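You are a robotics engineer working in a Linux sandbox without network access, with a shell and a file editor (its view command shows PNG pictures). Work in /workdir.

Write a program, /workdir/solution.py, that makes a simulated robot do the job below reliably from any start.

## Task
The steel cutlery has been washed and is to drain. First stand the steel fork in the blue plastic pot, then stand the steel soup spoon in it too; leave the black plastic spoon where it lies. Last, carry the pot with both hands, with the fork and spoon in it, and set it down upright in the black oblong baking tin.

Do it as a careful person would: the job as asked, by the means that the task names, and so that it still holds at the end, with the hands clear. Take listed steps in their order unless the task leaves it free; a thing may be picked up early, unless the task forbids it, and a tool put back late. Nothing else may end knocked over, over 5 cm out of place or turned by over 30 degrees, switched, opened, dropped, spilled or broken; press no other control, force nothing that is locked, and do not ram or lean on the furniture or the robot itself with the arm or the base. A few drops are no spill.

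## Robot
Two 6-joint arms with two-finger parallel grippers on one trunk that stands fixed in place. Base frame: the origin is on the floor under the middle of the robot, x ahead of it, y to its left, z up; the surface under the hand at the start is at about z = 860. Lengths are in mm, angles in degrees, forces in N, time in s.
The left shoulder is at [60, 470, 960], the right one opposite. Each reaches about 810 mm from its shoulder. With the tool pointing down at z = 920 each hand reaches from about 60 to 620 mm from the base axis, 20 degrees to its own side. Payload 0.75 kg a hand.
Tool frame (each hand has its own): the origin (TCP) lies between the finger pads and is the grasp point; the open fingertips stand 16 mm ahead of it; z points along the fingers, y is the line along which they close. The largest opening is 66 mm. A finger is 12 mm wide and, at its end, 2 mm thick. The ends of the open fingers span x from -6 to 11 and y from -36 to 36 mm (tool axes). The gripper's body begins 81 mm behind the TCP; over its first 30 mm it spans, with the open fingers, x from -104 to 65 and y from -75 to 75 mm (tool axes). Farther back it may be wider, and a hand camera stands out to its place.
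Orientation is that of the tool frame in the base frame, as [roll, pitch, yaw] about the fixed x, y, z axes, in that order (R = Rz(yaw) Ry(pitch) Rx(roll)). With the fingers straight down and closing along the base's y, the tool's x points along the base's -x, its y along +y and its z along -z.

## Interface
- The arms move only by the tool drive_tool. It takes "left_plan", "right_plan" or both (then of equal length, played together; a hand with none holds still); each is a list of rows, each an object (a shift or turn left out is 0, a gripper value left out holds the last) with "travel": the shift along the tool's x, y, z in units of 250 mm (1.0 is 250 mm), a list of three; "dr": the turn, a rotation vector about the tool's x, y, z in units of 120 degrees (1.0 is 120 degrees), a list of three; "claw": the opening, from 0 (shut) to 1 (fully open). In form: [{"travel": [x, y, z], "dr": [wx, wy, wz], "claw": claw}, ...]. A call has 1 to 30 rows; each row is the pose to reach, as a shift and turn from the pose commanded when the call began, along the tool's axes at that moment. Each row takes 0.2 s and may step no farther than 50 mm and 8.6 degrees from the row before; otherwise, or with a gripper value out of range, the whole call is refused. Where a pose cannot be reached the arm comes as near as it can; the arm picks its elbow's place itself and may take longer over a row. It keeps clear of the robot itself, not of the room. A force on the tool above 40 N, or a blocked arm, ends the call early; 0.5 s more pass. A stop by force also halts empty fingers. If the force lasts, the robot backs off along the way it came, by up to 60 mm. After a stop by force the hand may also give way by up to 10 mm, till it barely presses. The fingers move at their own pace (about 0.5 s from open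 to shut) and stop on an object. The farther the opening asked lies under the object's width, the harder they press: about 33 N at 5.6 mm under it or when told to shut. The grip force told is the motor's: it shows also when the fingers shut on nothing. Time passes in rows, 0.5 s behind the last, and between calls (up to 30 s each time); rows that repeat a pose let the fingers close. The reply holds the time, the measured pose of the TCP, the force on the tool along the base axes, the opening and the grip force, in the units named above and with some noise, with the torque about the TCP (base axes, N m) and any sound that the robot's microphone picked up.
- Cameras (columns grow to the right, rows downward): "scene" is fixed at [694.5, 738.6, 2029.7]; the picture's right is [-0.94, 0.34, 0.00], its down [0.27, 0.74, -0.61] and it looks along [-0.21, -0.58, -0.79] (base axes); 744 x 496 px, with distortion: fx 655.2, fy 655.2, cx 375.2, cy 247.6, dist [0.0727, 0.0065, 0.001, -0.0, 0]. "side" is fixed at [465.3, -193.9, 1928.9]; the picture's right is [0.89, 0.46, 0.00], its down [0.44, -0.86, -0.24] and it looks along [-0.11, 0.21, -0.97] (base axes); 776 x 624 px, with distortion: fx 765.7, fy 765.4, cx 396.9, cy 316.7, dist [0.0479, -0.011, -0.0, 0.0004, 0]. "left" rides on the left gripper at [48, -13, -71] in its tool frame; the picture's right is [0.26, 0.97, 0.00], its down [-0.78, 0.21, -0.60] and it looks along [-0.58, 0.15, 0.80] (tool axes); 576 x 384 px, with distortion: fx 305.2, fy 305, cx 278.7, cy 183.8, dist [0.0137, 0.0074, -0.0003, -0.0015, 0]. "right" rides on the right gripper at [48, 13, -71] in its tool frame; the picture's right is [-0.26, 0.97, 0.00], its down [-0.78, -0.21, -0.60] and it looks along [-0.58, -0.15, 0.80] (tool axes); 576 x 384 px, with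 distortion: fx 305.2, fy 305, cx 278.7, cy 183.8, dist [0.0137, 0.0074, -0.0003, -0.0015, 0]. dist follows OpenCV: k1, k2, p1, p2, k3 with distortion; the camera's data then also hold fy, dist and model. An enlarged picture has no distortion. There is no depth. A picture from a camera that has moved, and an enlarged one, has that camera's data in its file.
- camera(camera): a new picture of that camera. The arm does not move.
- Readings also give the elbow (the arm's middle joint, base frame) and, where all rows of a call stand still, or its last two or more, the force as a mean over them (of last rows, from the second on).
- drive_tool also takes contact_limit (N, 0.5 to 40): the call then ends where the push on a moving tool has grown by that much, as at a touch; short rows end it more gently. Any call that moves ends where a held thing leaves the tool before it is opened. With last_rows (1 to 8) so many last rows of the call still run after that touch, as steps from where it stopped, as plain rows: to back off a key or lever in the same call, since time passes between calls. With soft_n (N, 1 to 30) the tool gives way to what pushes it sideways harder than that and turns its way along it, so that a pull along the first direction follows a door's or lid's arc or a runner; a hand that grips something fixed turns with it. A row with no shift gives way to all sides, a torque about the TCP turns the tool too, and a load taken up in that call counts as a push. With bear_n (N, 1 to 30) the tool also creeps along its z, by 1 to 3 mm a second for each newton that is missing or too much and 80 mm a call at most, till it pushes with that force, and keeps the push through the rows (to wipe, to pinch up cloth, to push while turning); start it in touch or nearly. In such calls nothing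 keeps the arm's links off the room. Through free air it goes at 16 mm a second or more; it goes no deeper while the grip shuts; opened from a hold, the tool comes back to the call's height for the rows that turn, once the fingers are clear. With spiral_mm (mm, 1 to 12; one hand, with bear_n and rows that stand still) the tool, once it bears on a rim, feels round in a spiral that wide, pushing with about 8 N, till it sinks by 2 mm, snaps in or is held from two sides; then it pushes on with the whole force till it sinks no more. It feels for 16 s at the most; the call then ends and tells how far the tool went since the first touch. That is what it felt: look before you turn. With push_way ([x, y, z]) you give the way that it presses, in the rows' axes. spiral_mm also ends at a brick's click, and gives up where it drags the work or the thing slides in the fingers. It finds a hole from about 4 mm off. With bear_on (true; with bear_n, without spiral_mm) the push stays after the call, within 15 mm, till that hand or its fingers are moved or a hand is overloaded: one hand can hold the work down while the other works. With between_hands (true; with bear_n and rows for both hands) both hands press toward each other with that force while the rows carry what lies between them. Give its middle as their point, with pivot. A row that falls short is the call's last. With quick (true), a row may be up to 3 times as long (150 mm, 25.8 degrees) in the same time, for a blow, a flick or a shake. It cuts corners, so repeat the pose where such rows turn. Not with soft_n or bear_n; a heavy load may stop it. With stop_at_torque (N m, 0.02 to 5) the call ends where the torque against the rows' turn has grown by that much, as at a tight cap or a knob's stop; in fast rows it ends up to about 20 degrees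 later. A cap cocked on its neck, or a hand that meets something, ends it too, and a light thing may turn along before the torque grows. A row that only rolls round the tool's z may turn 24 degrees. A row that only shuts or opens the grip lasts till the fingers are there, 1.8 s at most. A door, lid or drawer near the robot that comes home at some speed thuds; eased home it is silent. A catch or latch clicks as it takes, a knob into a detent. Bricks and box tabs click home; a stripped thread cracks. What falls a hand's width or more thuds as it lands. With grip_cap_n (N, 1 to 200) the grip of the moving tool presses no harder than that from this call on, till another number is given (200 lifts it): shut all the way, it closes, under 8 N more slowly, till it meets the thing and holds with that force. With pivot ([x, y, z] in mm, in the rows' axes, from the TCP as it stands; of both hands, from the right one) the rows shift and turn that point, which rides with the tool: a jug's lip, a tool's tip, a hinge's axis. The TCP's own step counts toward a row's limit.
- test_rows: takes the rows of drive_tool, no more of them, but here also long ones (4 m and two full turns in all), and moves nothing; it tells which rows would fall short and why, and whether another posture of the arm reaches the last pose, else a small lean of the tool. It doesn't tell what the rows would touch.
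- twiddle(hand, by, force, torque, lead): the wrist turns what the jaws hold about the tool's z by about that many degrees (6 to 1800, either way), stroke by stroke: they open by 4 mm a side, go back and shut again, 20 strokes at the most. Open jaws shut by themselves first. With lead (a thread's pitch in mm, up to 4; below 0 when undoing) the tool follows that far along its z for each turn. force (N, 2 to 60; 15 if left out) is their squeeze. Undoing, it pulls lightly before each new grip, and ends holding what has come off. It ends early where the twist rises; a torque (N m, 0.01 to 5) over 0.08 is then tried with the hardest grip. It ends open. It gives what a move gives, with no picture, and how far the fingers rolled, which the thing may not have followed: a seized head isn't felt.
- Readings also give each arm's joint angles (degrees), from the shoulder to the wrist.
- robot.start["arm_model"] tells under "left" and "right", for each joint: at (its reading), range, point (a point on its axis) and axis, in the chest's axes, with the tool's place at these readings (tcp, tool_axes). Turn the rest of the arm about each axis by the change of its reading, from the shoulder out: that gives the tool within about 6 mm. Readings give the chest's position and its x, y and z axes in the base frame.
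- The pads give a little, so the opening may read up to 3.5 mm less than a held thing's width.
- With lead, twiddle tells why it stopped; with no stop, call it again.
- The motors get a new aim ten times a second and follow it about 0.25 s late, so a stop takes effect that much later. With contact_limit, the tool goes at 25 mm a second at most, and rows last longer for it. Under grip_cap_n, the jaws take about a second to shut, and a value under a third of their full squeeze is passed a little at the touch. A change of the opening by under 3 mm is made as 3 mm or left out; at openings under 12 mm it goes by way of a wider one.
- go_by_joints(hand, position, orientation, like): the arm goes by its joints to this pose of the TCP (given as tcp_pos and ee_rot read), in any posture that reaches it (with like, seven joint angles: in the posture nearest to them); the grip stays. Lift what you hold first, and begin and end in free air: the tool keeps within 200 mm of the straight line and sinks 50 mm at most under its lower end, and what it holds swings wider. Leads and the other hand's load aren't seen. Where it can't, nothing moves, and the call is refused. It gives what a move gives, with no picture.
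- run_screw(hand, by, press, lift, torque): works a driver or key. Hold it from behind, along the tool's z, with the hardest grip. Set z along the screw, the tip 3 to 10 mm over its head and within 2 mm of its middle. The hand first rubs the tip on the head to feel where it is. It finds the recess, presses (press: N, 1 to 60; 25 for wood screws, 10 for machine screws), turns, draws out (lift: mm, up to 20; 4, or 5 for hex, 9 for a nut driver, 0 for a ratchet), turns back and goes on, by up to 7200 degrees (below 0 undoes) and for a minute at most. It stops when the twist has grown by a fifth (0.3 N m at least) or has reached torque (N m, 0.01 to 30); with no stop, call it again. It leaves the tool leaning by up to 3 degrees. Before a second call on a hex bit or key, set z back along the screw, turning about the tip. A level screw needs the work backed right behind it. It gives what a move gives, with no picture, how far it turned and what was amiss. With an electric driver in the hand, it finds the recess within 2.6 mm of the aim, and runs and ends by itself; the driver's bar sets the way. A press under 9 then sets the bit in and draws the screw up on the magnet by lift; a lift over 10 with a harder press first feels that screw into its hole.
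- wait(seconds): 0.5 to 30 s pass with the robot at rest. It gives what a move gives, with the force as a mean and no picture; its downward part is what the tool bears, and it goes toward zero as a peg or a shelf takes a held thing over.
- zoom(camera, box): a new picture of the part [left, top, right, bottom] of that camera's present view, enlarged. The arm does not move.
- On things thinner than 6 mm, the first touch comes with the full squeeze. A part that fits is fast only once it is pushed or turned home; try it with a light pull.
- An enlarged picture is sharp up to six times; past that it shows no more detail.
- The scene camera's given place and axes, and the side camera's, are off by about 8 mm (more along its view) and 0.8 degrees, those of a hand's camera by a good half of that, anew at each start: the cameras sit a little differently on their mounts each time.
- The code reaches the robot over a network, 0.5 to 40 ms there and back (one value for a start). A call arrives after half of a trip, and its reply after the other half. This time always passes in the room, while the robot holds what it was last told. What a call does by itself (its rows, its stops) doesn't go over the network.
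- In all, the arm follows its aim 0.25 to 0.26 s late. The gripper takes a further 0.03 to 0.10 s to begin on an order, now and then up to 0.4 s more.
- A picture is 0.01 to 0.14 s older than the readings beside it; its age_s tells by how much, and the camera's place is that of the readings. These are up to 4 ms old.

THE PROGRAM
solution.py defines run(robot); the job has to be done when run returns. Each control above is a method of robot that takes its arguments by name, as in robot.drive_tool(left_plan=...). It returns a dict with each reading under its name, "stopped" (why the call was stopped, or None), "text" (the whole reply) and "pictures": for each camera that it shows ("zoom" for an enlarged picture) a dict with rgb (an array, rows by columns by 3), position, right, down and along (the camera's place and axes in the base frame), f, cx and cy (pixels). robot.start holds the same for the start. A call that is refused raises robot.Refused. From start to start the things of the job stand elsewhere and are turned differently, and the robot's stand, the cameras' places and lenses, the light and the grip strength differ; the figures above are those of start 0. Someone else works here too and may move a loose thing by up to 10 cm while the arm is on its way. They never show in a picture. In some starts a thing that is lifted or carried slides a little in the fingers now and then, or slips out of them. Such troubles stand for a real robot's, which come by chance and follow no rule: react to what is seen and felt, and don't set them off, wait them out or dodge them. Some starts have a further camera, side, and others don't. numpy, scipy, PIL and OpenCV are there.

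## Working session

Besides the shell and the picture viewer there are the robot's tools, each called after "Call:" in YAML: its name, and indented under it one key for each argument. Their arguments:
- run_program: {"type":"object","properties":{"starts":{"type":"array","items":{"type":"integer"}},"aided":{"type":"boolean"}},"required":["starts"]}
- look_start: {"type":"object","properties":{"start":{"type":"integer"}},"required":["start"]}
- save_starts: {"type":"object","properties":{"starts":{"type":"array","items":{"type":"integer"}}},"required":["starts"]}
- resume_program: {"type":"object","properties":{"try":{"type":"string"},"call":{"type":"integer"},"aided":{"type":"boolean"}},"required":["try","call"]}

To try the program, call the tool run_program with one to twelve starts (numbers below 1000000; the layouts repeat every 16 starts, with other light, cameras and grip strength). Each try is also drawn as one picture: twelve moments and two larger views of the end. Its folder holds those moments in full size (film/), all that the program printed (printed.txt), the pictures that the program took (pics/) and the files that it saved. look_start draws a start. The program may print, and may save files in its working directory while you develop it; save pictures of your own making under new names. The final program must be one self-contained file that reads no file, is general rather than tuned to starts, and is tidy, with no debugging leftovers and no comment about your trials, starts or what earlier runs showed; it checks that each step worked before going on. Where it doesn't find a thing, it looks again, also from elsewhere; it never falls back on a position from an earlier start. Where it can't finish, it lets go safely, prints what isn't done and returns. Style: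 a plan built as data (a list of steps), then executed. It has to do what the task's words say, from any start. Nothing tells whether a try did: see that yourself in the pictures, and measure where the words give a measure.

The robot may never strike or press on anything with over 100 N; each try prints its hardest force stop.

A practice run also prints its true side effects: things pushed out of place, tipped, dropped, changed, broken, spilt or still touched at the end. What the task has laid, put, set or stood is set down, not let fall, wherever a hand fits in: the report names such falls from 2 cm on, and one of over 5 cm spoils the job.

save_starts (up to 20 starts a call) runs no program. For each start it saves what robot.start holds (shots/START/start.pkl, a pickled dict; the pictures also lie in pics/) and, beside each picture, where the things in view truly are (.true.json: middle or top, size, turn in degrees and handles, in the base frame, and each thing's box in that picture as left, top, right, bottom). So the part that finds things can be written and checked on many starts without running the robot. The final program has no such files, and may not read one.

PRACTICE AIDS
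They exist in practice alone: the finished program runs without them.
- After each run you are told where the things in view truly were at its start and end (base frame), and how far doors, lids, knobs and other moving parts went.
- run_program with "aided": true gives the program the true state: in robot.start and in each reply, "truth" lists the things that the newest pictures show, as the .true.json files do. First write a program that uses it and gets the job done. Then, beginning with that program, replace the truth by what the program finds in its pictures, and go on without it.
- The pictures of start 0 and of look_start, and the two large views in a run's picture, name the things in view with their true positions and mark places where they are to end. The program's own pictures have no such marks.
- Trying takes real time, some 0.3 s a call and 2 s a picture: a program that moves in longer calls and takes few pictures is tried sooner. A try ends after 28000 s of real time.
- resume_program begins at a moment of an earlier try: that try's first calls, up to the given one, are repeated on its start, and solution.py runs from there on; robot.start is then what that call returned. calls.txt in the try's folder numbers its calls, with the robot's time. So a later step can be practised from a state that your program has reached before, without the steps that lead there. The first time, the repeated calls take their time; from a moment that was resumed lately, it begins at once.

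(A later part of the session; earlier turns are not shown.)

```bash
cd /workdir && cat src/c_arm.py
```

```text
# ---------------------------------------------------------------- arms

def box_points(*spans, pitch=14.0):
    grids = [np.linspace(low, high, int(np.ceil((high - low) / pitch)) + 1) for low, high in spans]
    return np.array(list(product(*grids)))


# The hand without its fingers, in tool axes: rail, carriage, motor, housing and camera.
HAND_BODY = np.vstack([
    box_points((-22, 22), (-76, 76), (-102, -76)),
    box_points((-36, 33), (-40, 40), (-104, -90)),
    box_points((-38, 28), (-28, 28), (-200, -104), pitch=22),
    box_points((-116, -36), (-24, 24), (-142, -103), pitch=18),
    box_points((22, 66), (-23, 23), (-96, -68)),
])
LINK_RADIUS = 48.0
TOUCH_STEP = 1.6
TOUCH_FORCE = 11.0
STIFFNESS = np.array([2.8, 5.0, 6.0, 1.5, 2.5, 1.0])       # N m for a degree, shoulder to wrist


def hand_points(gap):
    fingers = [finger_body(side, gap).reshape(-1, 4, 3) for side in (-1, 1)]
    return np.vstack([HAND_BODY] + [np.linspace(a, b, 6).reshape(-1, 3)
                                    for finger in fingers for a, b in zip(finger, finger[1:])])


def about(axis, angle):
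    c, s = np.cos(np.radians(angle)), np.sin(np.radians(angle))
    if axis == "z":
        return np.array([[c, -s, 0], [s, c, 0], [0, 0, 1]])
    return np.array([[c, 0, s], [0, 1, 0], [-s, 0, c]])


def pointing(heading, pitch=0.0):
    """Tool axes with the fingers down and -x toward the heading, then swung toward it by pitch."""
    return about("z", heading) @ about("y", 180.0 - pitch)


class Arm:
    """One arm's kinematics, and what was last asked of it."""

    def __init__(self, hand, start):
        model = start["arm_model"][hand]
        chest = Pose(np.array(start["chest position"]), np.array(start["chest axes"]).T)
        shoulder, elbow, wrist, tcp = chest.place([model["point"][i] for i in (1, 3, 5)] + [model["tcp"]])
        self.hand, self.side = hand, 1.0 if hand == "right" else -1.0
        self.shoulder = shoulder
        self.upper, self.fore, self.tool = norm(elbow - shoulder), norm(wrist - elbow), norm(tcp - wrist)
        ahead = (elbow - shoulder) @ level(self.side * model["at"][0])
        self.crank = np.degrees(np.arctan2(ahead, (elbow - shoulder)[2])) - model["at"][1]
        self.limits = np.delete(np.array(model["range"]), 2, 0)
        self.read(start)
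        self.forget_aim()

    def read(self, reply):
        axes = Rotation.from_euler("xyz", reply[self.hand + "_ee_rot"], degrees=True).as_matrix()
        self.pose = Pose(np.array(reply[self.hand + "_tcp_pos"], float), axes)
        self.joints = np.delete(np.array(reply[self.hand + "_joint angles"], float), 2)
        self.gap = reply[self.hand + "_finger_gap"]
        self.force = np.array(reply[self.hand + "_contact_force"], float)

    def forget_aim(self):
        """After a stop the robot holds the arm where it is, against gravity alone."""
        self.aim, self.sense, self.push = self.joints, np.zeros(6), np.zeros(3)
        self.command = self.command_for(self.joints)

    def skeleton(self, joints):
        """The elbow, the wrist and the tool's pose."""
        waist = about("z", self.side * joints[0])
        elbow = self.shoulder + waist @ about("y", joints[1] + self.crank)[:, 2] * self.upper
        axes = waist @ about("y", joints[1] + joints[2])
        wrist = elbow + axes[:, 2] * self.fore
        axes = axes @ about("z", self.side * joints[3]) @ about("y", joints[4]) @ about("z", self.side * joints[5])
        return elbow, wrist, Pose(wrist + axes[:, 2] * self.tool, axes)

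    def forward(self, joints):
        return self.skeleton(joints)[2]

    def stretch(self, pose):
        return norm(pose.at - pose.axes[:, 2] * self.tool - self.shoulder)

    def inverse(self, pose):
        """The joint angles for a pose, elbow up and wrist bent forward; None where out of reach."""
        way = pose.at - pose.axes[:, 2] * self.tool - self.shoulder
        far = norm(way)
        if not 90.0 < far < self.upper + self.fore - 4.0:
            return None
        slope = np.arccos(way[2] / far)
        upper = slope - np.arccos((self.upper ** 2 + far ** 2 - self.fore ** 2) / (2 * self.upper * far))
        fore = slope + np.arccos((self.fore ** 2 + far ** 2 - self.upper ** 2) / (2 * self.fore * far))
        waist, upper, fore = heading_of(way), np.degrees(upper) - self.crank, np.degrees(fore)
        rest = (about("z", waist) @ about("y", fore)).T @ pose.axes
        roll, bend, spin = np.degrees([np.arctan2(rest[1, 2], rest[0, 2]), np.arccos(np.clip(rest[2, 2], -1, 1)),
                                       np.arctan2(rest[2, 1], -rest[2, 0])])
        return np.array([self.side * waist, upper, fore - upper, self.side * roll, bend, self.side * spin])

    def leeway(self, poses):
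        """The fewest degrees that the joints keep from their limits and from a straight wrist."""
        joints = [self.inverse(pose) for pose in poses]
        if any(each is None for each in joints) or np.abs(np.diff(joints, axis=0)).max(initial=0) > 90:
            return -90.0
        joints = np.array(joints)
        return min((joints - self.limits[:, 0]).min(), (self.limits[:, 1] - joints).min(), joints[:, 4].min() - 7)

    def lag(self, joints):
        """How far the joints rest from their command: sag by gravity, and friction against the last motion."""
        upper, fore = np.radians([joints[1] + self.crank, joints[1] + joints[2]])
        outward = self.forward(joints).axes[:, 2] @ level(self.side * joints[0])
        load = np.sin(upper) + 0.6 * np.sin(fore) + 0.1 * outward
        sag = np.array([0.0, 0.17 + 1.03 * load, 0.4, 0.0, 0.06, 0.0])
        friction = np.array([0.14, 0.52 + 0.52 * load, 0.37, 0.14, 0.22, 0.1])
        return sag - 0.92 * friction * self.sense

    def command_for(self, joints):
        """The pose to command so that the arm comes to these joint angles, pressing with self.push."""
        self.sense = np.clip(self.sense + (joints - self.aim) / 0.06, -1.0, 1.0)
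        self.aim = joints
        offset = -self.lag(joints)
        if self.push.any():
            at = self.forward(joints).at
            levers = np.array([self.forward(joints + step).at - at for step in np.eye(6) * 0.1]) / np.radians(100.0)
            offset += levers @ self.push / STIFFNESS
        return self.forward(np.clip(joints + offset, *self.limits.T))

    def line(self, goal, step):
        """Joint angles along the straight way from the present aim to a pose."""
        begin = self.forward(self.aim)
        count = int(max(norm(goal.at - begin.at) / step, norm(turn_of(goal.axes @ begin.axes.T)) / 5.0)) + 1
        path = [self.inverse(begin.toward(goal, share)) for share in np.linspace(0, 1, count + 1)[1:]]
        if any(joints is None for joints in path) or np.abs(np.diff([self.aim, *path], axis=0)).max() > 60:
            raise Setback(f"the {self.hand} hand cannot reach that far")
        return path

    def links(self, joints):
        elbow, wrist, _ = self.skeleton(joints)
        return np.vstack([np.linspace(self.shoulder, elbow, 8)[3:], np.linspace(elbow, wrist, 10)])

    def bodies(self):
        """Convex bodies that cover the arm and its hand as they are now."""
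        elbow, wrist, _ = self.skeleton(self.joints)
        disc = ring(LINK_RADIUS, 0.0, 8)
        links = [np.vstack([begin + disc, end + disc]) for begin, end in ((self.shoulder, elbow), (elbow, wrist))]
        fingers = [finger_body(side, self.gap) for side in (-1, 1)]
        return links + [self.pose.place(part) for part in (HAND_BODY, *fingers)]


@dataclass
class Room:
    """What is known to stand in the hands' way."""
    pot: Pose = None
    tin: Pose = None
    standing: dict = field(default_factory=dict)           # kind of piece: the heading of its lean

    def moved(self, motion):
        return replace(self, pot=self.pot and motion.then(self.pot), tin=self.tin and motion.then(self.tin))

    def clearance(self, points):
        gaps = [np.full(len(points), 200.0)]
        if self.pot is not None:
            local = points - self.pot.at
            gaps.append(outside(norm(local[:, :2]) - POT_RADIUS, local[:, 2] - POT_HEIGHT))
            for heading in self.standing.values():
                handle = np.linspace(level(heading) * 40 + UP * POT_HEIGHT, level(heading) * 72 + UP * 178, 5)
                gaps.append(norm(local[:, None] - handle).min(1) - 22.0)
        if self.tin is not None:
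            local = self.tin.inverse().place(points)
            from_wall = np.abs(outside(*(np.abs(local[:, :2]) - TIN_HALF + 6.0).T)) - 6.0
            gaps.append(outside(from_wall, local[:, 2] - TIN_HEIGHT))
        return np.min(gaps, 0)


def outside(*excesses):
    """The signed distance from a solid, from how far a point lies beyond each of its bounds."""
    excesses = np.stack(excesses, -1)
    return norm(np.maximum(excesses, 0.0)) + np.minimum(excesses.max(-1), 0.0)


class Rig:
    """The robot's two arms and its cameras."""

    def __init__(self, robot):
        self.robot = robot
        self.arms = {hand: Arm(hand, robot.start) for hand in HANDS}
        self.fixed_cameras = [name for name in ("scene", "side") if name in robot.start["pictures"]]
        self.wide = {name: View(robot.start["pictures"][name]) for name in self.fixed_cameras}
        self.mount_errors = {hand: [] for hand in HANDS}
        for hand, arm in self.arms.items():
            self.hand_view(arm, robot.start["pictures"][hand])

    def other(self, arm):
        return self.arms["left" if arm.hand == "right" else "right"]

    def drive(self, paths, claw=None, hold=1):
        """Play joint paths, one to an arm, together."""
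        count = max(len(path) for path in paths.values())
        commands = {}
        for arm, path in paths.items():
            path = np.array([arm.aim, *path])
            marks = np.linspace(0, len(path) - 1, count + 1)
            path = np.array([np.interp(marks, np.arange(len(path)), column) for column in path.T]).T
            first = path[0] + np.clip(path[1] - path[0], -0.13, 0.13)      # takes up the friction
            commands[arm] = [arm.command] + [arm.command_for(joints) for joints in (first, *path[1:])]
        rows = []
        for index in range(count + 1):
            steps = [poses[index].inverse().then(poses[index + 1]) for poses in commands.values()]
            parts = int(max(max(norm(step.at) / 45.0, norm(turn_of(step.axes)) / 8.0) for step in steps)) + 1
            rows += [{arm: poses[index].toward(poses[index + 1], (part + 1) / parts) for arm, poses in commands.items()}
                     for part in range(parts)]
        rows += rows[-1:] * hold
        for begin in range(0, len(rows), 30):
            self.send(rows[begin:begin + 30], {} if claw is None else {"claw": claw})

    def send(self, rows, fingers):
        plans = {}
        for arm in rows[0]:
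            steps = [arm.command.inverse().then(row[arm]) for row in rows]
            plans[arm.hand + "_plan"] = [{"travel": (step.at / 250.0).tolist(),
                                          "dr": (turn_of(step.axes) / 120.0).tolist(), **fingers} for step in steps]
        reply = self.robot.drive_tool(**plans)
        for arm in self.arms.values():
            arm.read(reply)
        for arm, pose in rows[-1].items():
            arm.command = pose
            if reply["stopped"]:
                arm.forget_aim()
        if reply["stopped"]:
            raise Setback(reply["stopped"])

    def move(self, goals, step=25.0, **options):
        """Go straight to a pose with each of these arms."""
        self.drive({arm: arm.line(goal, step) for arm, goal in goals.items()}, **options)

    def settle(self, goals, step=15.0, within=2.0, **options):
        """Go straight to the poses, and make up for what the readings show to be missing."""
        self.move(goals, step, **options)
        for _ in range(2):
            misses = {arm: goal.at - arm.pose.at for arm, goal in goals.items()}
            if max(norm(miss) for miss in misses.values()) < within:
                break
            self.move({arm: arm.forward(arm.aim).shifted(np.clip(miss, -6, 6)) for arm, miss in misses.items()})

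    def grip(self, arms, claw):
        self.drive({arm: [arm.aim] for arm in arms}, claw=claw, hold=5)

    def lower_to_touch(self, arms, farthest):
        """Go down in small steps till the readings no longer follow, or the force rises; tells whether they did."""
        heights, forces = [np.mean([arm.pose.at[2] for arm in arms])], []
        for _ in range(int(farthest / TOUCH_STEP)):
            self.move({arm: arm.forward(arm.aim).shifted(-TOUCH_STEP * UP) for arm in arms}, hold=0)
            heights.append(np.mean([arm.pose.at[2] for arm in arms]))
            forces.append(np.mean([arm.force[2] for arm in arms]))
            stalled = len(heights) > 3 and heights[-4] - heights[-1] < TOUCH_STEP
            if stalled or forces[-1] > np.median(forces[:3]) + TOUCH_FORCE:
                return True
        return False

    def hover(self, arm, height):
        """Lift off what the hand touches and come down again till it reads this much above it."""
        goal, touch_force = arm.pose.at[2] + height, arm.force[2]
        self.move({arm: arm.forward(arm.aim).shifted((height + 9.0) * UP)}, step=5.0, hold=0)
        for _ in range(10):
            above = arm.pose.at[2] - goal
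            if above < 0.3 or arm.force[2] > max(touch_force, TOUCH_FORCE):
                break
            self.move({arm: arm.forward(arm.aim).shifted(-min(0.6 * above + 0.2, 3.0) * UP)}, hold=0)

    def rise(self, arm, height, **options):
        """Go straight up to this height, or as near to it as the joints allow."""
        here = arm.forward(arm.aim)
        poses = [here.shifted(UP * lift) for lift in np.arange(height - here.at[2], 0.0, -15.0)]
        goal = next((pose for pose in poses if arm.leeway([pose]) > 3.0 and arm.stretch(pose) < 580.0), None)
        if goal is not None:
            self.move({arm: goal}, **options)

    def path_clearance(self, arm, path, room, load=()):
        """The least distance of the arm, its hand and its load from the room and from the other arm."""
        other = self.other(arm)
        bodies = ((cKDTree(other.forward(other.aim).place(hand_points(FULL_GAP))), 10.0),
                  (cKDTree(other.links(other.aim)), LINK_RADIUS + 10.0))
        shape = np.vstack([hand_points(arm.gap), *load])
        hand = np.vstack([arm.forward(joints).place(shape) for joints in path])
        links = np.vstack([arm.links(joints) for joints in path])
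        gaps = []
        for points, radius in ((hand, 0.0), (links, LINK_RADIUS)):
            gaps += [room.clearance(points).min() - radius, points[:, 2].min() - COUNTER_Z - radius]
            gaps += [tree.query(points, distance_upper_bound=200.0)[0].min() - girth - radius for tree, girth in bodies]
        return min(gaps)

    def route(self, arm, begin, end, room, load=()):
        """A path through joint space, arched as high as it needs to be, and its clearance."""
        span = np.abs(end - begin)
        count = int(max(span[:3].max() / 3.0, span[3:].sum() / 7.0, 3))
        shares = (1 - np.cos(np.linspace(0, np.pi, int(1.3 * count) + 1)))[:, None] / 2
        wanted = min(self.path_clearance(arm, [begin, end], room, load) - 3.0, 40.0)
        routes = []
        for arch in (0.0, 8.0, 16.0, 26.0):
            path = begin + (end - begin) * shares - arch * np.sqrt(np.sin(np.pi * shares).clip(0)) * np.eye(6)[1]
            path = np.clip(path, *(arm.limits + [2.0, -2.0]).T)
            routes.append((self.path_clearance(arm, path[::2], room, load), path[1:]))
            if routes[-1][0] >= wanted:
                break
        return max(routes, key=lambda route: route[0])

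    def travel(self, arm, goal, room, load=(), **options):
        """Go through free air to a pose, however the wrist has to turn for it."""
        end = arm.inverse(goal)
        if end is None:
            raise Setback(f"the {arm.hand} hand cannot reach that far")
        clearance, path = self.route(arm, arm.aim, end, room, load)
        if clearance < min(8.0, self.path_clearance(arm, [arm.aim], room, load) - 3.0):
            raise Setback(f"no clear way for the {arm.hand} hand")
        self.drive({arm: path}, **options)

    def anchor(self, arm):
        """Give the present command again as an absolute pose, so that no error stays in the relative ones."""
        angles = Rotation.from_matrix(arm.command.axes).as_euler("xyz", degrees=True)
        arm.read(self.robot.go_by_joints(hand=arm.hand, position=arm.command.at.tolist(), orientation=angles.tolist(),
                                         like=np.insert(arm.aim, 2, 0.0).tolist()))

    def look(self, camera):
        picture = self.robot.camera(camera=camera)["pictures"][camera]
        if camera in HANDS:
            return self.hand_view(self.arms[camera], picture)
        return View(picture).without([body for arm in self.arms.values() for body in arm.bodies()], 6)

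    def look_closely(self, camera, points):
        """An enlarged picture of these points from a fixed camera; None if they are out of its view."""
        wide = self.wide[camera]
        pixels, size = wide.project(points), wide.clear.shape[::-1]
        low, high = np.clip([pixels.min(0), pixels.max(0)], 0, size).astype(int)
        if (high - low).min() < 20:
            return None
        return View(self.robot.zoom(camera=camera, box=[*low.tolist(), *high.tolist()])["pictures"]["zoom"])

    def hand_view(self, arm, picture):
        """A hand camera's view, set right by where it shows the fingertips, with the fingers left out."""
        view, errors = View(picture), self.mount_errors[arm.hand]
        if arm.gap > 30.0 and len(errors) < 5:
            fit = fit_fingers(view, arm.pose, arm.gap)
            if fit.good(0.9, 0.93):
                errors.append(arm.pose.inverse().then(fit.pose).place([0, 0, FINGERTIP]) - [0, 0, FINGERTIP])
        if errors:
            view.eye -= arm.pose.axes @ np.median(errors, 0)
        for side in (-1, 1):
            view.hide(arm.pose.place(finger_body(side, arm.gap)), 6 if errors else 16)
        return view
```

```bash
cd /workdir && cat tmp/ridge.py tmp/sidelib.py tmp/ridgesum.py tmp/r61.py tmp/lib.py; cat src/z_dev.py
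```

```text
exec(open('/workdir/tmp/sidelib.py').read())
RID=((27.0,44.0),(53.5,46.4),(79.5,47.9))
def mk(count,gain,span):
    def border(view,pose):
        facing=heading_of(pose.inverse().place(view.eye))
        ridges=(np.array([level(facing+a+da)*r+UP*h for h,r in RID for a in np.linspace(-span,span,count)]) for da in (0,-.1))
        return [np.vstack(p) for p in zip(body_border(POT_BODY)(view,pose),ridges)]
    def edge(i,o):
        r=gain*(i[160:,:,1]-o[160:,:,1]).clip(0,.4)*(i[160:,:,2]>i[160:,:,0]+.2)
        return np.vstack([pot_edge(i[:160],o[:160]),r])
    return border,edge
def unglared(view):
    red,_,blue=np.moveaxis(view.rgb,-1,0)
    pale=((blue>190)&(red>100)&(blue>red+8)).astype(np.uint8)
    pale=cv2.dilate(cv2.morphologyEx(pale,cv2.MORPH_OPEN,np.ones((4,4),np.uint8)),np.ones((5,5),np.uint8))
    t=copy(view); t.clear=view.clear*(1-pale); return t
def side(view,guess,heights,count=24,gain=2.5,span=55):
    view=unglared(view)
    nearest,*others=(bluest_near(view,guess.shifted(UP*z),.03) for z in (0.,*heights))
    seeds=[p.shifted(UP*z) for p in (nearest,) for z in (0.,-10.,10.)]+others
    fits=[fit_outline(view,s,*mk(count,gain,span),(12,12,10,3,3,.01),(9,5,3,2,1.5),(0,0,POT_HEIGHT/2)) for s in seeds]
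    return fits
if __name__=='__main__':
    D=getD(); out=[]
    for d in D[int(sys.argv[1])::2]:
        v=mkview(d); g=Pose(d['guess']) if d['stage']==0 else Pose(d['ref']+d['way']*6)
        old=pot_near(v,g,(-14.,14.)); fits=side(v,g,(-14.,14.)); new=best_of(fits,seen=.15,support=.6)
        e=[None if p is None else (upright_about(p,GRIP_HEIGHT).at-d['ref'])@np.array([d['way'],np.cross(UP,d['way']),UP]).T for p in (old,new)]
        f=max(fits,key=lambda f:f.support**3*f.seen)
        out.append((d['run'],d['n'],d['stage'],*e,f.support,f.part(np.arange(len(f.points))>=160).support))
    pickle.dump(out,open(f'tmp/ridge{sys.argv[1]}.pkl','wb'))
exec(open('/workdir/tmp/lib.py').read())
def getD():
    D=pickle.load(open('tmp/side.pkl','rb'))
    return D
def mkview(d):
    v=View.__new__(View); v.__dict__.update(d['view']); v.rgb=v.rgb.astype(np.float32); v.clear=v.clear.astype(np.float32)
    v.logs=np.log(cv2.GaussianBlur(v.rgb,(0,0),.7)+10.); return v
def ridge_points(view,pose,count=16,span=48):
    facing=heading_of(pose.inverse().place(view.eye))
    return [np.array([level(facing+a+da)*r+UP*h for h,r in POT_PROFILE[1:-1] for a in np.linspace(-span,span,count)]) for da in (0,SENSE*.1)]
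SENSE=1
import pickle,numpy as np
np.set_printoptions(precision=1,suppress=True,linewidth=190)
R=sum((pickle.load(open(f'/workdir/tmp/ridge{i}.pkl','rb')) for i in (0,1)),[])
for s in (0,1):
    for k in (3,4):
        E=np.array([r[k] for r in R if r[2]==s and r[k] is not None]); print('stage',s,'old new'.split()[k-3],'none',sum(r[k] is None for r in R if r[2]==s),*(np.percentile(E[:,j],[0,5,50,95,100]) for j in range(3)))
print(np.percentile([r[5] for r in R],[0,2,10,50]).round(2).tolist(),np.percentile([r[6] for r in R],[0,2,10,50]).round(2).tolist())
for r in R:
    if any(e is None or abs(e).max()>8 for e in r[3:5]): print(*r[:5],round(r[5],2),round(r[6],2))
__name__='x'; exec(open('/workdir/tmp/ridge.py').read())
ims=[]
for d in getD():
    if d['run']=='061_start300012' and d['h']==0 and d['stage']==0:
        v=mkview(d); fits=side(v,Pose(d['guess']),(-14.,14.)); print(d['n'],d['guess'],d['ref'])
        for f in fits: print('   ',upright_about(f.pose,82).at-d['ref'],round(f.pose.tilt,1),round(f.seen,2),round(f.support,2),round(f.part(np.arange(len(f.points))>=160).support,2))
        f=max(fits,key=lambda f:f.support**3*f.seen)
        ims.append(draw(unglared(v),[(f.pose.place(f.points[f.edges>0]),(0,255,0)),(f.pose.place(f.points[f.edges==0]),(0,0,255))],scale=2.5)[:520,250:950])
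sheet(ims,3,'tmp/a.png',600)
import sys,pickle,json,time,glob,os
os.chdir('/workdir')
exec(''.join(open(f'src/{n}.py').read() for n in ('a_head','b_vision','c_arm','d_job')))
np.set_printoptions(precision=1,suppress=True,linewidth=190)
def load(run):
    d=f'runs/{run}'; start,log=pickle.load(open(d+'/log.pkl','rb'))
    files=sorted(glob.glob(d+'/pics/*.png'),key=lambda f:int(os.path.basename(f).split('_')[0]))
    rd=lambda f: cv2.imread(f)[...,::-1].copy()
    for c,p in start['pictures'].items(): p['rgb']=rd(f'{d}/pics/000_{c}.png')
    files=[f for f in files if not os.path.basename(f).startswith('000_')]
    i=0
    for n,k,r in log:
        if isinstance(r,dict) and r.get('pictures'):
            for c,p in r['pictures'].items():
                assert files[i].endswith(c+'.png'),(files[i],c); p['rgb']=rd(files[i]); p['file']=files[i]; i+=1
    return start,[None]+log
class FR:
    class Refused(Exception): pass
    def __init__(s,start): s.start=start
def view_at(start,log,n,rig=None):
    """the view of call n as the program had it"""
    rig=rig or Rig(FR(start)); v=None
    for name,k,r in log[1:n+1]:
        if not isinstance(r,dict): continue
        if 'left_tcp_pos' in r:
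            for a in rig.arms.values(): a.read(r)
        if name=='camera' and k['camera'] in HANDS and (len(rig.mount_errors[k['camera']])<5 or r is log[n][2]): v=rig.hand_view(rig.arms[k['camera']],r['pictures'][k['camera']])
    name,k,r=log[n]
    if not(name=='camera' and k['camera'] in HANDS): v=View(list(r['pictures'].values())[0])
    return v,rig
def truth_at(start,log,n):
    t={}
    for r in [start]+[x[2] for x in log[1:n+1]]:
        if isinstance(r,dict):
            for th in r.get('truth') or []: t[th['name']]=th
    return t
def draw(v,items=(),mask=True,scale=1):
    im=v.rgb[...,::-1].astype(np.uint8).copy()
    if mask:
        cs,_=cv2.findContours((v.clear<.5).astype(np.uint8),cv2.RETR_LIST,cv2.CHAIN_APPROX_NONE); cv2.drawContours(im,cs,-1,(255,0,255),1)
    im=cv2.resize(im,None,fx=scale,fy=scale)
    for pts,col in items:
        for p in v.project(pts): cv2.circle(im,(int((p[0]+.5)*scale),int((p[1]+.5)*scale)),1,col,-1)
    return im
def sheet(ims,cols,out,w=576):
    ims=[cv2.resize(i,(w,int(i.shape[0]*w/i.shape[1]))) for i in ims]; h=max(i.shape[0] for i in ims)
    ims=[np.pad(i,((0,h-i.shape[0]),(0,0),(0,0))) for i in ims]
    while len(ims)%cols: ims.append(np.zeros_like(ims[0]))
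    cv2.imwrite(out,np.vstack([np.hstack(ims[i:i+cols]) for i in range(0,len(ims),cols)]))


# ================================================================ DEV ONLY
import pickle as _pickle, traceback as _tb, sys as _sys
np.set_printoptions(precision=1, suppress=True, linewidth=200)
_real_run = run
_N = [0]
_LOG = open('trace.txt', 'w')
_print = print
def print(*a, **k):
    k.pop('file', None); _print(*a, file=_LOG, flush=True, **k)
    t = ' '.join(str(x) for x in a)
    if t.startswith(('Could not', 'Not done', 'The pot stands', 'STOP', 'SOUND', 'RESULT', 'Traceback')): _print(f'[{_N[0]}]', t[:1500] if t.startswith('Trace') else t[:230])
def _fmt(v):
    if isinstance(v, Pose): return f"<{v.at} h{v.heading:.0f} t{v.tilt:.1f}>"
    if isinstance(v, Fit): return f"Fit({_fmt(v.pose)} seen {v.seen:.2f} sup {v.support:.2f})"
    if isinstance(v, Grasp): return f"Grasp({v.arm.hand} s{v.along} a{v.pitch})"
    if isinstance(v, Arm): return v.hand
    if isinstance(v, dict): return '{' + ', '.join(f"{_fmt(k)}: {_fmt(x)}" for k, x in v.items()) + '}'
    if isinstance(v, (tuple, list)): return '(' + ', '.join(_fmt(x) for x in v) + ')'
    if isinstance(v, float): return f"{v:.2f}"
    return str(v)[:60]
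def _trace(name):
    f = globals()[name]
    def g(*a, **k):
        if name == 'best_of': a = (list(a[0]),) + a[1:]
        r = f(*a, **k)
        extra = ''
        if name == 'best_of':
            extra = _sys._getframe(1).f_code.co_name + ' ' + ' '.join(f"{x.seen:.2f}/{x.support:.2f}" for x in a[0])
        print(f"   [{_N[0]}] {name} {extra} {[x for x in a if isinstance(x, str)]} -> {_fmt(r)}")
        return r
    globals()[name] = g
for _n in ('best_of', 'recognise', 'survey', 'choose_grasp', 'choose_headings', 'pot_mismatch', 'pot_lookout', 'pot_by_rim', 'find_pot', 'new_over_rim'): _trace(_n)
_send = Rig.send
def _send2(self, rows, *a):
    try: _send(self, rows, *a)
    finally:
        f = _sys._getframe(2)
        names = []
        while f and f.f_code.co_name != 'attempt': names.append(f.f_code.co_name); f = f.f_back
        for arm in rows[0]:
            r = self.robot.last; aim = arm.forward(arm.aim)
            print(f"[{_N[0]}] t={r['time']} {'<'.join(names[:3])} {arm.hand[0]} n={len(rows)} p={arm.pose.at} d={arm.pose.at - aim.at} dR={turn_of(arm.pose.axes @ aim.axes.T)} F={r[arm.hand + '_contact_force']} gap={arm.gap} g={r[arm.hand + '_gripper_force']}" + (' ' + str(r.get('sound')) if r.get('sound') else ''))
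Rig.send = _send2
_steady = steady_pot
def steady_pot(job):
    c = job.carry; before = {a: p.at.copy() for a, p in c.aims.items()}
    _steady(job)
    print(f"   [{_N[0]}] steady meant={c.pot.at} h{c.pot.heading:.0f} force {c.above:.1f} slid {c.slid:.1f} trims", [(p.at - before[a]) @ c.pot.axes.T for a, p in c.aims.items()])
_attempt = attempt
def attempt(job, says, act, *a):
    print('==', says); _attempt(job, says, act, *a)
class _Proxy:
    def __init__(s, robot): s.r = robot; s.start = robot.start; s.Refused = robot.Refused; s.log = []; s.last = robot.start; s.truth = {}
    def __getattr__(s, name):
        def call(**k):
            _N[0] += 1
            try: r = getattr(s.r, name)(**k)
            except s.Refused as e:
                s.log.append((name, k, str(e))); raise
            s.log.append((name, k, r)); s.last = r
            if r.get('stopped'): print('STOP', r['text'][:400].replace('\n', ' | '))
            if 'heard' in r['text'] or 'sound' in r['text']: print('SOUND', [l for l in r['text'].split('\n') if 'heard' in l or 'sound' in l])
            if name in ('camera', 'zoom'):
                for t in r.get('truth') or []:
                    if t['name'] not in ('fork', 'soup spoon', 'salad spoon', 'cutlery pot', 'pie tin'): continue
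                    v = (t.get('centre'), t.get('yaw'), t.get('tilt'))
                    if s.truth.get(t['name']) != v:
                        s.truth[t['name']] = v; print(f"      TRUTH [{_N[0]}] {t['name']} {v} {t.get('foot_top_z')}")
            return r
        return call
def run(robot):
    p = _Proxy(robot)
    try: _real_run(p)
    except Exception: print(_tb.format_exc())
    if getattr(robot, 'replay', False) is not True:
        import io
        def slim(r):
            if not isinstance(r, dict) or not r.get('pictures'): return r
            return {**r, 'pictures': {c: {**q, 'rgb': cv2.imencode('.png', np.asarray(q['rgb']))[1] if False else None} for c, q in r['pictures'].items()}}
        _pickle.dump((slim(p.start), [(n, k, slim(r)) for n, k, r in p.log]), open('log.pkl', 'wb'))
```

```bash
cd /workdir && sed -n 1,470p src/d_job.py
```

```text
# ---------------------------------------------------------------- looking round

PARK = (120.0, 330.0, 1075.0)                  # the left hand's place; the right one's mirrors it
WAIT = (310.0, 340.0, 1130.0)                  # with a piece of cutlery in it
LOOKOUTS = ((190.0, 200.0, 0.0), (190.0, 30.0, 0.0), (340.0, 120.0, 0.0), (200.0, 300.0, 35.0))   # x, y, heading
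LOOKOUT_Z = 1150.0
CLEAR_Z = 1060.0


class Job:
    """What the robot knows of the state of its work."""

    def __init__(self, robot):
        self.rig = Rig(robot)
        self.room = Room()
        self.held = None           # the piece of cutlery in a hand
        self.carry = None          # the pot between both hands
        self.hindered = None       # a place on the counter that the pot keeps the hands or the cameras from
        self.squeeze = SQUEEZE
        self.pot_let_go = False    # over the tin
        self.pot_in_tin = False    # as seen afterwards
        self.vain_grasps = []      # those tried since a piece was last picked up
        self.vain_headings = []    # those tried toward the pot since a hand last got to it

    def free_arms(self):
        return [arm for arm in self.rig.arms.values() if not self.carry and not self.load_of(arm)]

    def load_of(self, arm):
        return [self.held.points()] if self.held and self.held.arm is arm else []

    def rivals_of(self, kind):
        """The other pieces that may still lie on the counter."""
        return [other for other in OUTLINES if other != kind and other not in self.room.standing]


def mirrored_pose(arm, x, y, z, heading, pitch=0.0):
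    return Pose(np.array([x, -arm.side * y, z]), pointing(-arm.side * heading, pitch))


def park(job, arm):
    """Take a hand out of the fixed cameras' way; with a load, it stays over the counter."""
    goal = mirrored_pose(arm, *(WAIT if job.load_of(arm) else PARK), -67.0)
    if norm(arm.forward(arm.aim).at - goal.at) > 15.0:
        job.rig.rise(arm, goal.at[2] - 15.0)
        job.rig.travel(arm, goal, job.room, job.load_of(arm))
        job.rig.anchor(arm)


def viewpoints(job):
    """Views of the counter, one after another: the fixed cameras', then the free hands' from high up."""
    rig = job.rig
    rig.wide = {camera: rig.look(camera) for camera in rig.fixed_cameras}
    yield from rig.wide.items()
    for arm in job.free_arms():
        for x, y, heading in LOOKOUTS:
            rig.travel(arm, mirrored_pose(arm, x, y, LOOKOUT_Z, heading, 10.0), job.room, claw=1.0)
            yield arm.hand, rig.look(arm.hand)
        park(job, arm)


def sight(job, camera, view, kinds):
    """Where one view shows the pot, the tin and these pieces of cutlery."""
    pot = find_pot(view, 0.75 if camera in HANDS else 0.55)
    hidden = [pot.place(POT_BODY)] if pot else []
    seen = {"pot": pot, "tin": find_tin(view.without(hidden, 2))}
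    for kind in kinds:
        for guess in piece_places(view.without(hidden, 2), kind, PIECE_AREA):
            surround = guess.place(box_points((-35, 225), (-40, 40), (0, 0), pitch=300))
            close = (camera in job.rig.wide and job.rig.look_closely(camera, surround)) or view
            piece = recognise(close.without(hidden, 4), kind, guess, job.rivals_of(kind))
            if piece:
                seen[kind] = grounded(view, piece, PIECE_TOP)
                break
    return {name: pose for name, pose in seen.items() if pose}


def survey(job, needed, sought=(), glanced=()):
    """Look from one viewpoint after another till the things needed and sought are found; those glanced for
    are only looked for meanwhile.  What is seen of the pot and the tin goes into job.room."""
    for arm in job.rig.arms.values():
        park(job, arm)
    found = {}
    for camera, view in viewpoints(job):
        kinds = [kind for kind in (*needed, *sought, *glanced) if kind in OUTLINES and kind not in found]
        seen = sight(job, camera, view, kinds)
        shift = found["pot"].at - seen["pot"].at if "pot" in found and "pot" in seen else np.zeros(3)
        found = {name: pose.shifted(shift) for name, pose in seen.items()} | found
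        job.room.pot, job.room.tin = found.get("pot", job.room.pot), found.get("tin", job.room.tin)
        if all(name in found for name in (*needed, *sought)):
            break
    for arm in job.rig.arms.values():
        park(job, arm)
    missing = [name for name in needed if name not in found]
    if missing:
        raise Setback("cannot find the " + " or the ".join(missing))
    return found


def check_pot_has_stayed(job):
    """Raise a Setback if a fixed camera shows blue near the pot where the survey had none."""
    for camera, before in job.rig.wide.items():
        near = before.silhouette(job.room.pot.place(POT_BODY * [3.6, 3.6, 1.0])) > 0
        known = cv2.dilate(is_blue(before.rgb).astype(np.uint8), np.ones((9, 9), np.uint8)) > 0
        fresh = is_blue(job.rig.look(camera).rgb) & near & ~known
        if fresh.sum() > 0.08 * before.silhouette(job.room.pot.place(POT_BODY)).sum():
            raise Setback("the pot has been moved")


def penalty(value, wanted, scale):
    """A cost that grows quickly as a value falls short of what is wanted."""
    return (np.maximum(wanted - value, 0.0) / scale) ** 2


def cramp(arm, poses):
    """A cost for coming near the joints' limits; infinite beyond them."""
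    leeway = arm.leeway(poses)
    return penalty(leeway, 12.0, 7.0) if leeway > 3.0 else np.inf


def overreach(stretch):
    """A cost for a long reach, where the joints' friction reads as a large force."""
    return np.where(stretch < 590.0, penalty(520.0, stretch, 26.0), np.inf)


def strain(arm, poses):
    return cramp(arm, poses) + overreach(max(arm.stretch(pose) for pose in poses))


def cheapest(options):
    """Of pairs of a cost and a choice, the one that costs least; the choice is None if none can be done."""
    cost, choice = min(options, key=lambda option: option[0], default=(np.inf, None))
    return cost, choice if np.isfinite(cost) else None


def swept(poses, points):
    """Where points on the tool pass on the straight ways from pose to pose."""
    return np.vstack([begin.toward(end, share).place(points) for begin, end in zip(poses, poses[1:])
                      for share in (0.25, 0.5, 0.75, 1.0)])


# ---------------------------------------------------------------- picking up the cutlery

PICK_GAP = 36.0
TOUCH_GAP = 27.0
HANDLE_GAPS = (2.0, 19.0)                      # what the opening reads with a handle between the fingers
PINCHES = (28, 35, 42, 49, 56, 80, 100, 118)   # from the end of the handle; the pot's depth allows up to 60
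DETOUR = 16.0                                  # the cost of laying a piece down elsewhere first
FINGER_END = np.array([3.1, 0.0, FINGERTIP])


@dataclass
class Grasp:
    """A pinch across a lying handle, with the piece's head in the hand camera's view."""
    arm: Arm
    along: float         # from the end of the handle
    pitch: float
    skew: float = 0.0    # for where the wrist cannot turn all the way; the pads then turn the piece
    slant: float = 1.0   # 1 to come from behind the handle, which shows its end better; 0 to come straight down

    def in_hand(self, piece, height=0.0):
        return replace(self, skew=0.0).tool(piece, height).inverse().then(piece)

    def tool(self, piece, height=0.0, back=0.0):
        axes = pointing(piece.heading + self.skew, self.pitch)
        corner = 5.3 * abs(np.sin(np.radians(self.pitch)))
        end = piece.place([self.along, 0, 0]) - level(piece.heading) * back + UP * (height + corner - PIECE_TOP)
        return Pose(end - axes @ FINGER_END, axes)

    def lookout(self, piece, height, pitch, slant):
        """A pose from which the whole piece is seen, swung toward the shoulder where the arm is too short."""
        back = slant * (30.0 + height * (0.3 + np.tan(np.radians(pitch))))
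        tool = replace(self, pitch=pitch).tool(piece, height, back)
        point = piece.place([self.along, 0, 0])
        hinge = level(heading_of(self.arm.shoulder - point) + 90.0)
        poses = [Pose(point, turn(*hinge * angle)).then(tool.shifted(-point)) for angle in range(0, 31, 5)]
        return next((pose for pose in poses if self.arm.stretch(pose) < 530.0), poses[-1])

    def approach(self, piece):
        """The poses of the three looks on the way down, and that of the pinch."""
        return [self.lookout(piece, 150.0, 0.0, 1.0), self.lookout(piece, 45.0, min(self.pitch, 10.0), self.slant),
                self.tool(piece, 18.0), self.tool(piece)]

    def arc(self, piece):
        """Poses that come down round a piece's tip to just over the pinch, drawing the tip along a little."""
        radius, angles = PIECE_LENGTH - self.along, np.radians(range(75, -1, -15))
        arc = [self.tool(piece, 20.0 + radius * np.sin(angle), 1.2 * radius * (np.cos(angle) - 1)) for angle in angles]
        return [arc[0].shifted(70.0 * UP), *arc]


@dataclass
class Held:
    kind: str
    arm: Arm
    in_hand: Pose
    swung: bool = False  # so far that its place in the fingers is not known

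    @property
    def pinch(self):
        return self.in_hand.inverse().place(FINGER_END) * [1, 0, 0]

    def moved(self, swing, slide=0.0):
        """Its place in the hand, square between the pads, if its head sinks by this angle and it slides on so far."""
        x, _, z = self.in_hand.axes[:, 0]
        axes = about("y", np.degrees(np.arctan2(-z, x)) + swing)
        return Pose(self.in_hand.place(self.pinch) * [1, 0, 1] + axes @ ([slide, 0, 0] - self.pinch), axes)

    def points(self):
        points = box_points((0, PIECE_LENGTH), (-15, 15), (0, 0), pitch=20)
        return np.vstack([self.moved(swing).place(points) for swing in ((0, 35, 70, 105) if self.swung else (0,))])


def choose_grasp(arms, piece, room, vain, clutter=np.zeros((0, 2))):
    """The grasp that keeps best clear of other things and is unlike vain ones.  Unless there is none such,
    it lets the hand go on into the pot.  None if there is no room for any."""
    options, hand, margin = [], hand_points(PICK_GAP), min(6.0 + 4.0 * len(vain), 22.0)
    for arm, along, pitch, skew, slant in product(arms, PINCHES, range(-30, 41, 10), (0, -11, 11), (1, 0)):
        grasp = Grasp(arm, along, pitch, skew, slant)
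        beside = outside(np.abs(clutter[:, 0] - along) - 7.0, np.abs(clutter[:, 1]) - PICK_GAP / 2 - 5.0)
        cost = abs(along - 42) / 20 + abs(pitch - 10) / 15 + penalty(pitch, 0, 8) + abs(skew) / 4 + (1 - slant) / 2
        cost += sum((other.arm is arm) * 15 / (15 + abs(other.pitch - pitch)) for other in vain)
        options.append((cost + penalty(beside.min(initial=99.0), 7.0, 7.0) + DETOUR * (along > 60), grasp))
    least, best = np.inf, None
    for cost, grasp in sorted(options, key=lambda option: option[0]):
        if cost >= least:
            break
        poses = grasp.approach(piece)
        cost += strain(grasp.arm, poses)
        if cost < least:
            clearance = room.clearance(swept(poses, hand)).min()
            cost += penalty(clearance, 24.0, 7.5) if clearance > margin else np.inf
        if cost < least and grasp.along <= 60:
            holds = (replace(grasp, pitch=grasp.pitch + error).in_hand(piece) for error in (-6.0, 6.0))
            cost += np.mean([min(choose_stance(grasp.arm, hold, room)[0], DETOUR) for hold in holds])
        least, best = cheapest([(least, best), (cost, grasp)])
    return best


def lying(piece, along):
    """A fitted piece laid level about the place where it is to be gripped."""
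    return Pose(piece.place([along, 0, 0]), turn(0, 0, piece.heading)).then(Pose(np.array([-along, 0.0, 0.0])))


def upright_about(pot, height):
    """A fitted pot stood upright about the point of its axis at this height."""
    return Pose(pot.place([0, 0, height]) - UP * height)


def is_about_at(piece, expected):
    return norm(middle_of(piece) - middle_of(expected)) < 60.0 and abs(wrapped(piece.heading - expected.heading)) < 15.0


def hindrance(job, place, complaint):
    """The Setback of not getting at a place; if the pot stands near it, the pot is to be set aside."""
    if norm((place - job.room.pot.at)[:2]) < 200.0:
        job.hindered = place
    return Setback(complaint)


def look_from_above(job, kind, grasp, expected):
    """A piece, the room and the clutter round its handle, as a hand's own camera shows them from high above.
    Each new try looks from another height, so that a glare on the counter lies elsewhere."""
    higher = 20.0 * ((len(job.vain_grasps) - 1) % 3)
    job.rig.travel(grasp.arm, grasp.approach(expected)[0].shifted(higher * UP), job.room, claw=1.0)
    view = job.rig.look(grasp.arm.hand)
    pot = pot_near(view, job.room.pot)
    view = view.without([pot.place(POT_BODY)] if pot else [], 3)
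    places = piece_places(view, kind, area_round(middle_of(expected), 170.0))
    pieces = (recognise(view, kind, guess, job.rivals_of(kind), lead=0.0) for guess in places)
    piece = next((piece for piece in pieces if piece and is_about_at(piece, expected)), None)
    if not piece:
        raise Setback(f"the {kind} is not where it was seen")
    piece = lying(piece, grasp.along)
    room = job.room.moved(piece.then(expected.inverse()))
    if pot:
        room.pot = Pose(np.append(upright_about(pot, POT_HEIGHT).at[:2], room.pot.at[2]))
    return piece, room, clutter_beside(view, piece)


def home_in(job, kind):
    """Bring a hand just over a piece's handle, looking again at each height."""
    rig, vain = job.rig, list(job.vain_grasps)
    piece = survey(job, ("pot",), sought=[kind]).get(kind)
    if not piece:
        raise hindrance(job, job.room.pot.at, f"cannot find the {kind}")
    handle = piece.place([45.0, 0.0, 0.0])
    grasp = choose_grasp(rig.arms.values(), piece, job.room, vain)
    if grasp:
        job.vain_grasps.append(grasp)
        piece, room, clutter = look_from_above(job, kind, grasp, piece)
        grasp = choose_grasp([grasp.arm], piece, room, vain, clutter)
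    if not grasp:
        raise hindrance(job, handle, "no hand can get at the handle")
    arm = grasp.arm
    for stage, spread in ((1, (15, 15, 8, 2, 3, 5)), (2, (2, 8, 2, 2, 3, 3))):
        check_pot_has_stayed(job)
        rig.settle({arm: grasp.approach(piece)[stage]}, claw=PICK_GAP / FULL_GAP)
        view = rig.look(arm.hand)
        fits = [fit_piece(view, kind, piece.then(Pose(np.array([x, y, 0.0]))), spread)
                for x, y in product((0.0, -spread[0], spread[0]), (0.0, -10.0, 10.0))]
        piece = best_of(fits, seen=0.4, support=0.68)
        if not piece:
            raise Setback(f"the {kind} is no longer under the hand")
        piece = lying(piece, grasp.along)
    return grasp, piece


def pick_up(job, kind):
    rig = job.rig
    grasp, piece = home_in(job, kind)
    arm = grasp.arm
    missing = arm.forward(arm.aim).at - arm.pose.at
    rig.move({arm: grasp.tool(piece, 8.0).shifted(missing)}, step=5.0, claw=TOUCH_GAP / FULL_GAP)
    if rig.lower_to_touch([arm], 30.0):
        rig.hover(arm, 0.6)
        job.held = Held(kind, arm, grasp.in_hand(piece))
    else:                                              # the handle juts out over the counter's edge
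        rig.settle({arm: grasp.tool(piece, -6.0)}, step=5.0, within=1.0)
        job.held = Held(kind, arm, grasp.in_hand(piece, -3.5))
    rig.grip([arm], 0.0)
    check_grip(job)
    job.vain_grasps.clear()
    rig.move({arm: arm.forward(arm.aim).shifted(70.0 * UP)}, step=12.0)
    check_grip(job)


def check_grip(job):
    """Raise a Setback if the fingers have shut on nothing.  A piece lost over the pot may stand in it."""
    held, arm = job.held, job.held.arm
    if arm.gap > HANDLE_GAPS[1]:
        job.rig.grip([arm], 0.0)
    if arm.gap < HANDLE_GAPS[0]:
        job.held = None
        head = arm.pose.then(held.in_hand).place([PIECE_LENGTH, 0, 0])
        if norm((head - job.room.pot.at)[:2]) < 2.0 * POT_RADIUS and arm.pose.at[2] > COUNTER_Z + POT_HEIGHT:
            job.rig.rise(arm, LOOKOUT_Z, step=12.0)
            note_standing(job, held.kind, heading_of(arm.pose.axes[:, 2]), doubtful=True)
        raise Setback(f"the {held.kind} is not in the hand")


def choose_rest(job):
    """The way down to the barest place on the counter that the hand with the piece reaches with ease."""
    held = job.held
    places = [on_counter(x, y, heading, PIECE_TOP).shifted(-level(heading) * PIECE_LENGTH / 2)
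              for x, y, heading in product(range(280, 491, 30), range(-300, 301, 30), range(-120, 121, 20))]
    lines = [place.place(box_points((0, PIECE_LENGTH + 15.0), (0, 0), (0, 0), pitch=8)) for place in places]
    costs = penalty(Overhead(job.rig.wide["scene"], WORK_AREA, 0.0, 2.0).room_at(lines).min(1), 60.0, 11.0)
    grasp, body = Grasp(held.arm, held.pinch[0], 40.0), np.vstack([hand_points(PICK_GAP), held.points()])
    least, best = np.inf, None
    for cost, place in sorted(zip(costs, places), key=lambda option: option[0]):
        if cost >= least:
            break
        poses = grasp.arc(place)
        cost += strain(held.arm, poses)
        if cost < least:
            cost += penalty(job.room.clearance(np.vstack([pose.place(body) for pose in poses])).min(), 50.0, 12.0)
        least, best = cheapest([(least, best), (cost, poses)])
    if not best:
        raise Setback(f"there is no place for the {held.kind}")
    return best


def lay_down(job):
    """Lay the piece that is held on the counter.  Coming down in an arc folds it back if it has swung."""
    rig, held, arm = job.rig, job.held, job.held.arm
    survey(job, ("pot",))
    check_grip(job)
    above, *arc = choose_rest(job)
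    rig.travel(arm, above, job.room, [held.points()])
    for pose in arc:
        rig.move({arm: pose}, step=12.0, hold=0)
    rig.lower_to_touch([arm], 45.0)
    rig.grip([arm], PICK_GAP / FULL_GAP)
    job.held = None


# ---------------------------------------------------------------- standing the cutlery in the pot

FRONT_X = 280.0                                # a piece is held beyond this, so as to be over the counter
SEATS = ((16.0, 0.0), (20.0, -24.0))           # for the first and second piece: the best lean, and its tip's place


@dataclass
class Stance:
    """How a piece is put into the pot: head first, leaning toward a heading, away from the hand."""
    heading: float
    lean: float
    seat: float          # of its tip on the pot's floor, toward the heading

    def poses(self, in_hand, pot):
        """Tool poses with the piece's tip over the pot's mouth, within it, and on its floor."""
        axes = turn(0, 0, self.heading + 180.0) @ turn(0, 90.0 - self.lean, 0)
        places = ((-2.0, POT_HEIGHT + 22.0), (0.25 * self.seat - 2.0, POT_HEIGHT - 25.0), (self.seat, POT_FLOOR))
        tips = [pot.at + level(self.heading) * ahead + UP * height for ahead, height in places]
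        return [Pose(tip - axes[:, 0] * PIECE_LENGTH, axes).then(in_hand.inverse()) for tip in tips]


def choose_stance(arm, in_hand, room, vain=()):
    """The best stance and its cost.  The handles are to lean one way, clear of the hands."""
    wished, (lean, seat) = next(iter(room.standing.values()), 0.0), SEATS[len(room.standing)]
    options, points = [], hand_points(PICK_GAP)
    for heading, more in product(range(-90, 91, 15), (0, -6, 5)):
        stance = Stance(heading, lean + more, seat)
        poses = stance.poses(in_hand, room.pot)
        cost = abs(wrapped(heading - wished)) / 25 + abs(more) / 3 + vain.count(heading) + strain(arm, poses)
        if np.isfinite(cost):
            hand = poses[-1].place(points)
            clearance = min(replace(room, standing={}).clearance(hand).min(), hand[:, 2].min() - COUNTER_Z)
            options.append((cost + penalty(clearance, 16.0, 5.0) if clearance > 4.0 else np.inf, stance))
    return cheapest(options)


def find_load(view, held):
    """The held piece's place in the hand; None if it has swung too far from the last known one to be sure of."""
    known = held.arm.pose.then(held.in_hand)
    fits = [fit_outline(view, held.arm.pose.then(held.moved(swing, slide)), piece_border(held.kind), any_edge,
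                        (6, 0.5, 1, 2, 4, 0.8), (4, 2.5, 1.5), held.pinch)
            for swing, slide in product(range(-7, 43, 7), (0, -10, 10))]
    fit = max((fit for fit in fits if fit.good(0.18, 0.58)), default=None,
              key=lambda fit: fit.support + 0.15 * fit.contrast - norm(middle_of(fit.pose) - middle_of(known)) / 220)
    if fit and known.inverse().then(fit.pose).tilt < 19.0:
        return held.arm.pose.inverse().then(fit.pose)
    return None


def look_at_load(job):
    """A view from the hand that holds a piece, from which the piece's place in the fingers is renewed."""
    held, arm = job.held, job.held.arm
    check_grip(job)
    view = job.rig.look(arm.hand)
    in_hand = find_load(view, held)
    if not in_hand:
        held.swung = True
        raise Setback(f"the {held.kind} has swung in the fingers")
    held.in_hand = in_hand
    return view.without([arm.pose.then(held.in_hand).place(part) for part in PIECE_PARTS[held.kind]], 4)


def pot_lookout(job, view, mouth, heading):
    """A pose near the one over the pot's mouth from which the camera sees the pot past the fingers."""
    arm = job.held.arm
    body = np.vstack([job.held.points(), hand_points(arm.gap)])
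    marks = job.room.pot.place(np.vstack([ring(POT_RADIUS + 28.0, POT_HEIGHT, 48), POT_BODY[::4]]))
    options = []
    for dip, back, aside, up in product(range(0, 76, 15), range(0, 151, 50), range(-120, 121, 30), (25, 60)):
        shift = level(heading + 90.0) * aside - level(heading) * back + UP * up
        pose = Pose(mouth.at + shift, mouth.axes @ turn(0, -dip, 0))
        seen = sample(view.clear, view.project(arm.pose.then(pose.inverse()).place(marks))[None]).mean()
        if seen > 0.25:
            cost = norm(shift) / 800 + dip / 400 + strain(arm, [pose, pose.toward(mouth, 0.5), mouth]) / 20
            cost += penalty(middle_of(pose.then(job.held.in_hand))[0], FRONT_X, 90.0)
            options.append((cost - min(seen, 0.7), pose))
    for cost, pose in sorted(options, key=lambda option: option[0]):
        clearances = (job.room.clearance(points).min() for points in
                      (pose.place(body), swept([pose, pose.toward(mouth, 0.7)], body)))
        if np.isfinite(cost) and all(gap > least for gap, least in zip(clearances, (25.0, 12.0))):
            return pose
    return mouth.shifted(40.0 * UP - 30.0 * level(heading))


def check_pot_is_at(job, view, pot):
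    """Raise a Setback, with the hand drawn up and the pot found anew, unless the view shows the pot there."""
    if pot is None or pot_mismatch(view, pot) > 0.3:
        job.rig.rise(job.held.arm, LOOKOUT_Z + 20.0, step=12.0)
        survey(job, ("pot",))
        raise Setback("the pot is not under the hand")


def note_standing(job, kind, heading, doubtful=False):
```

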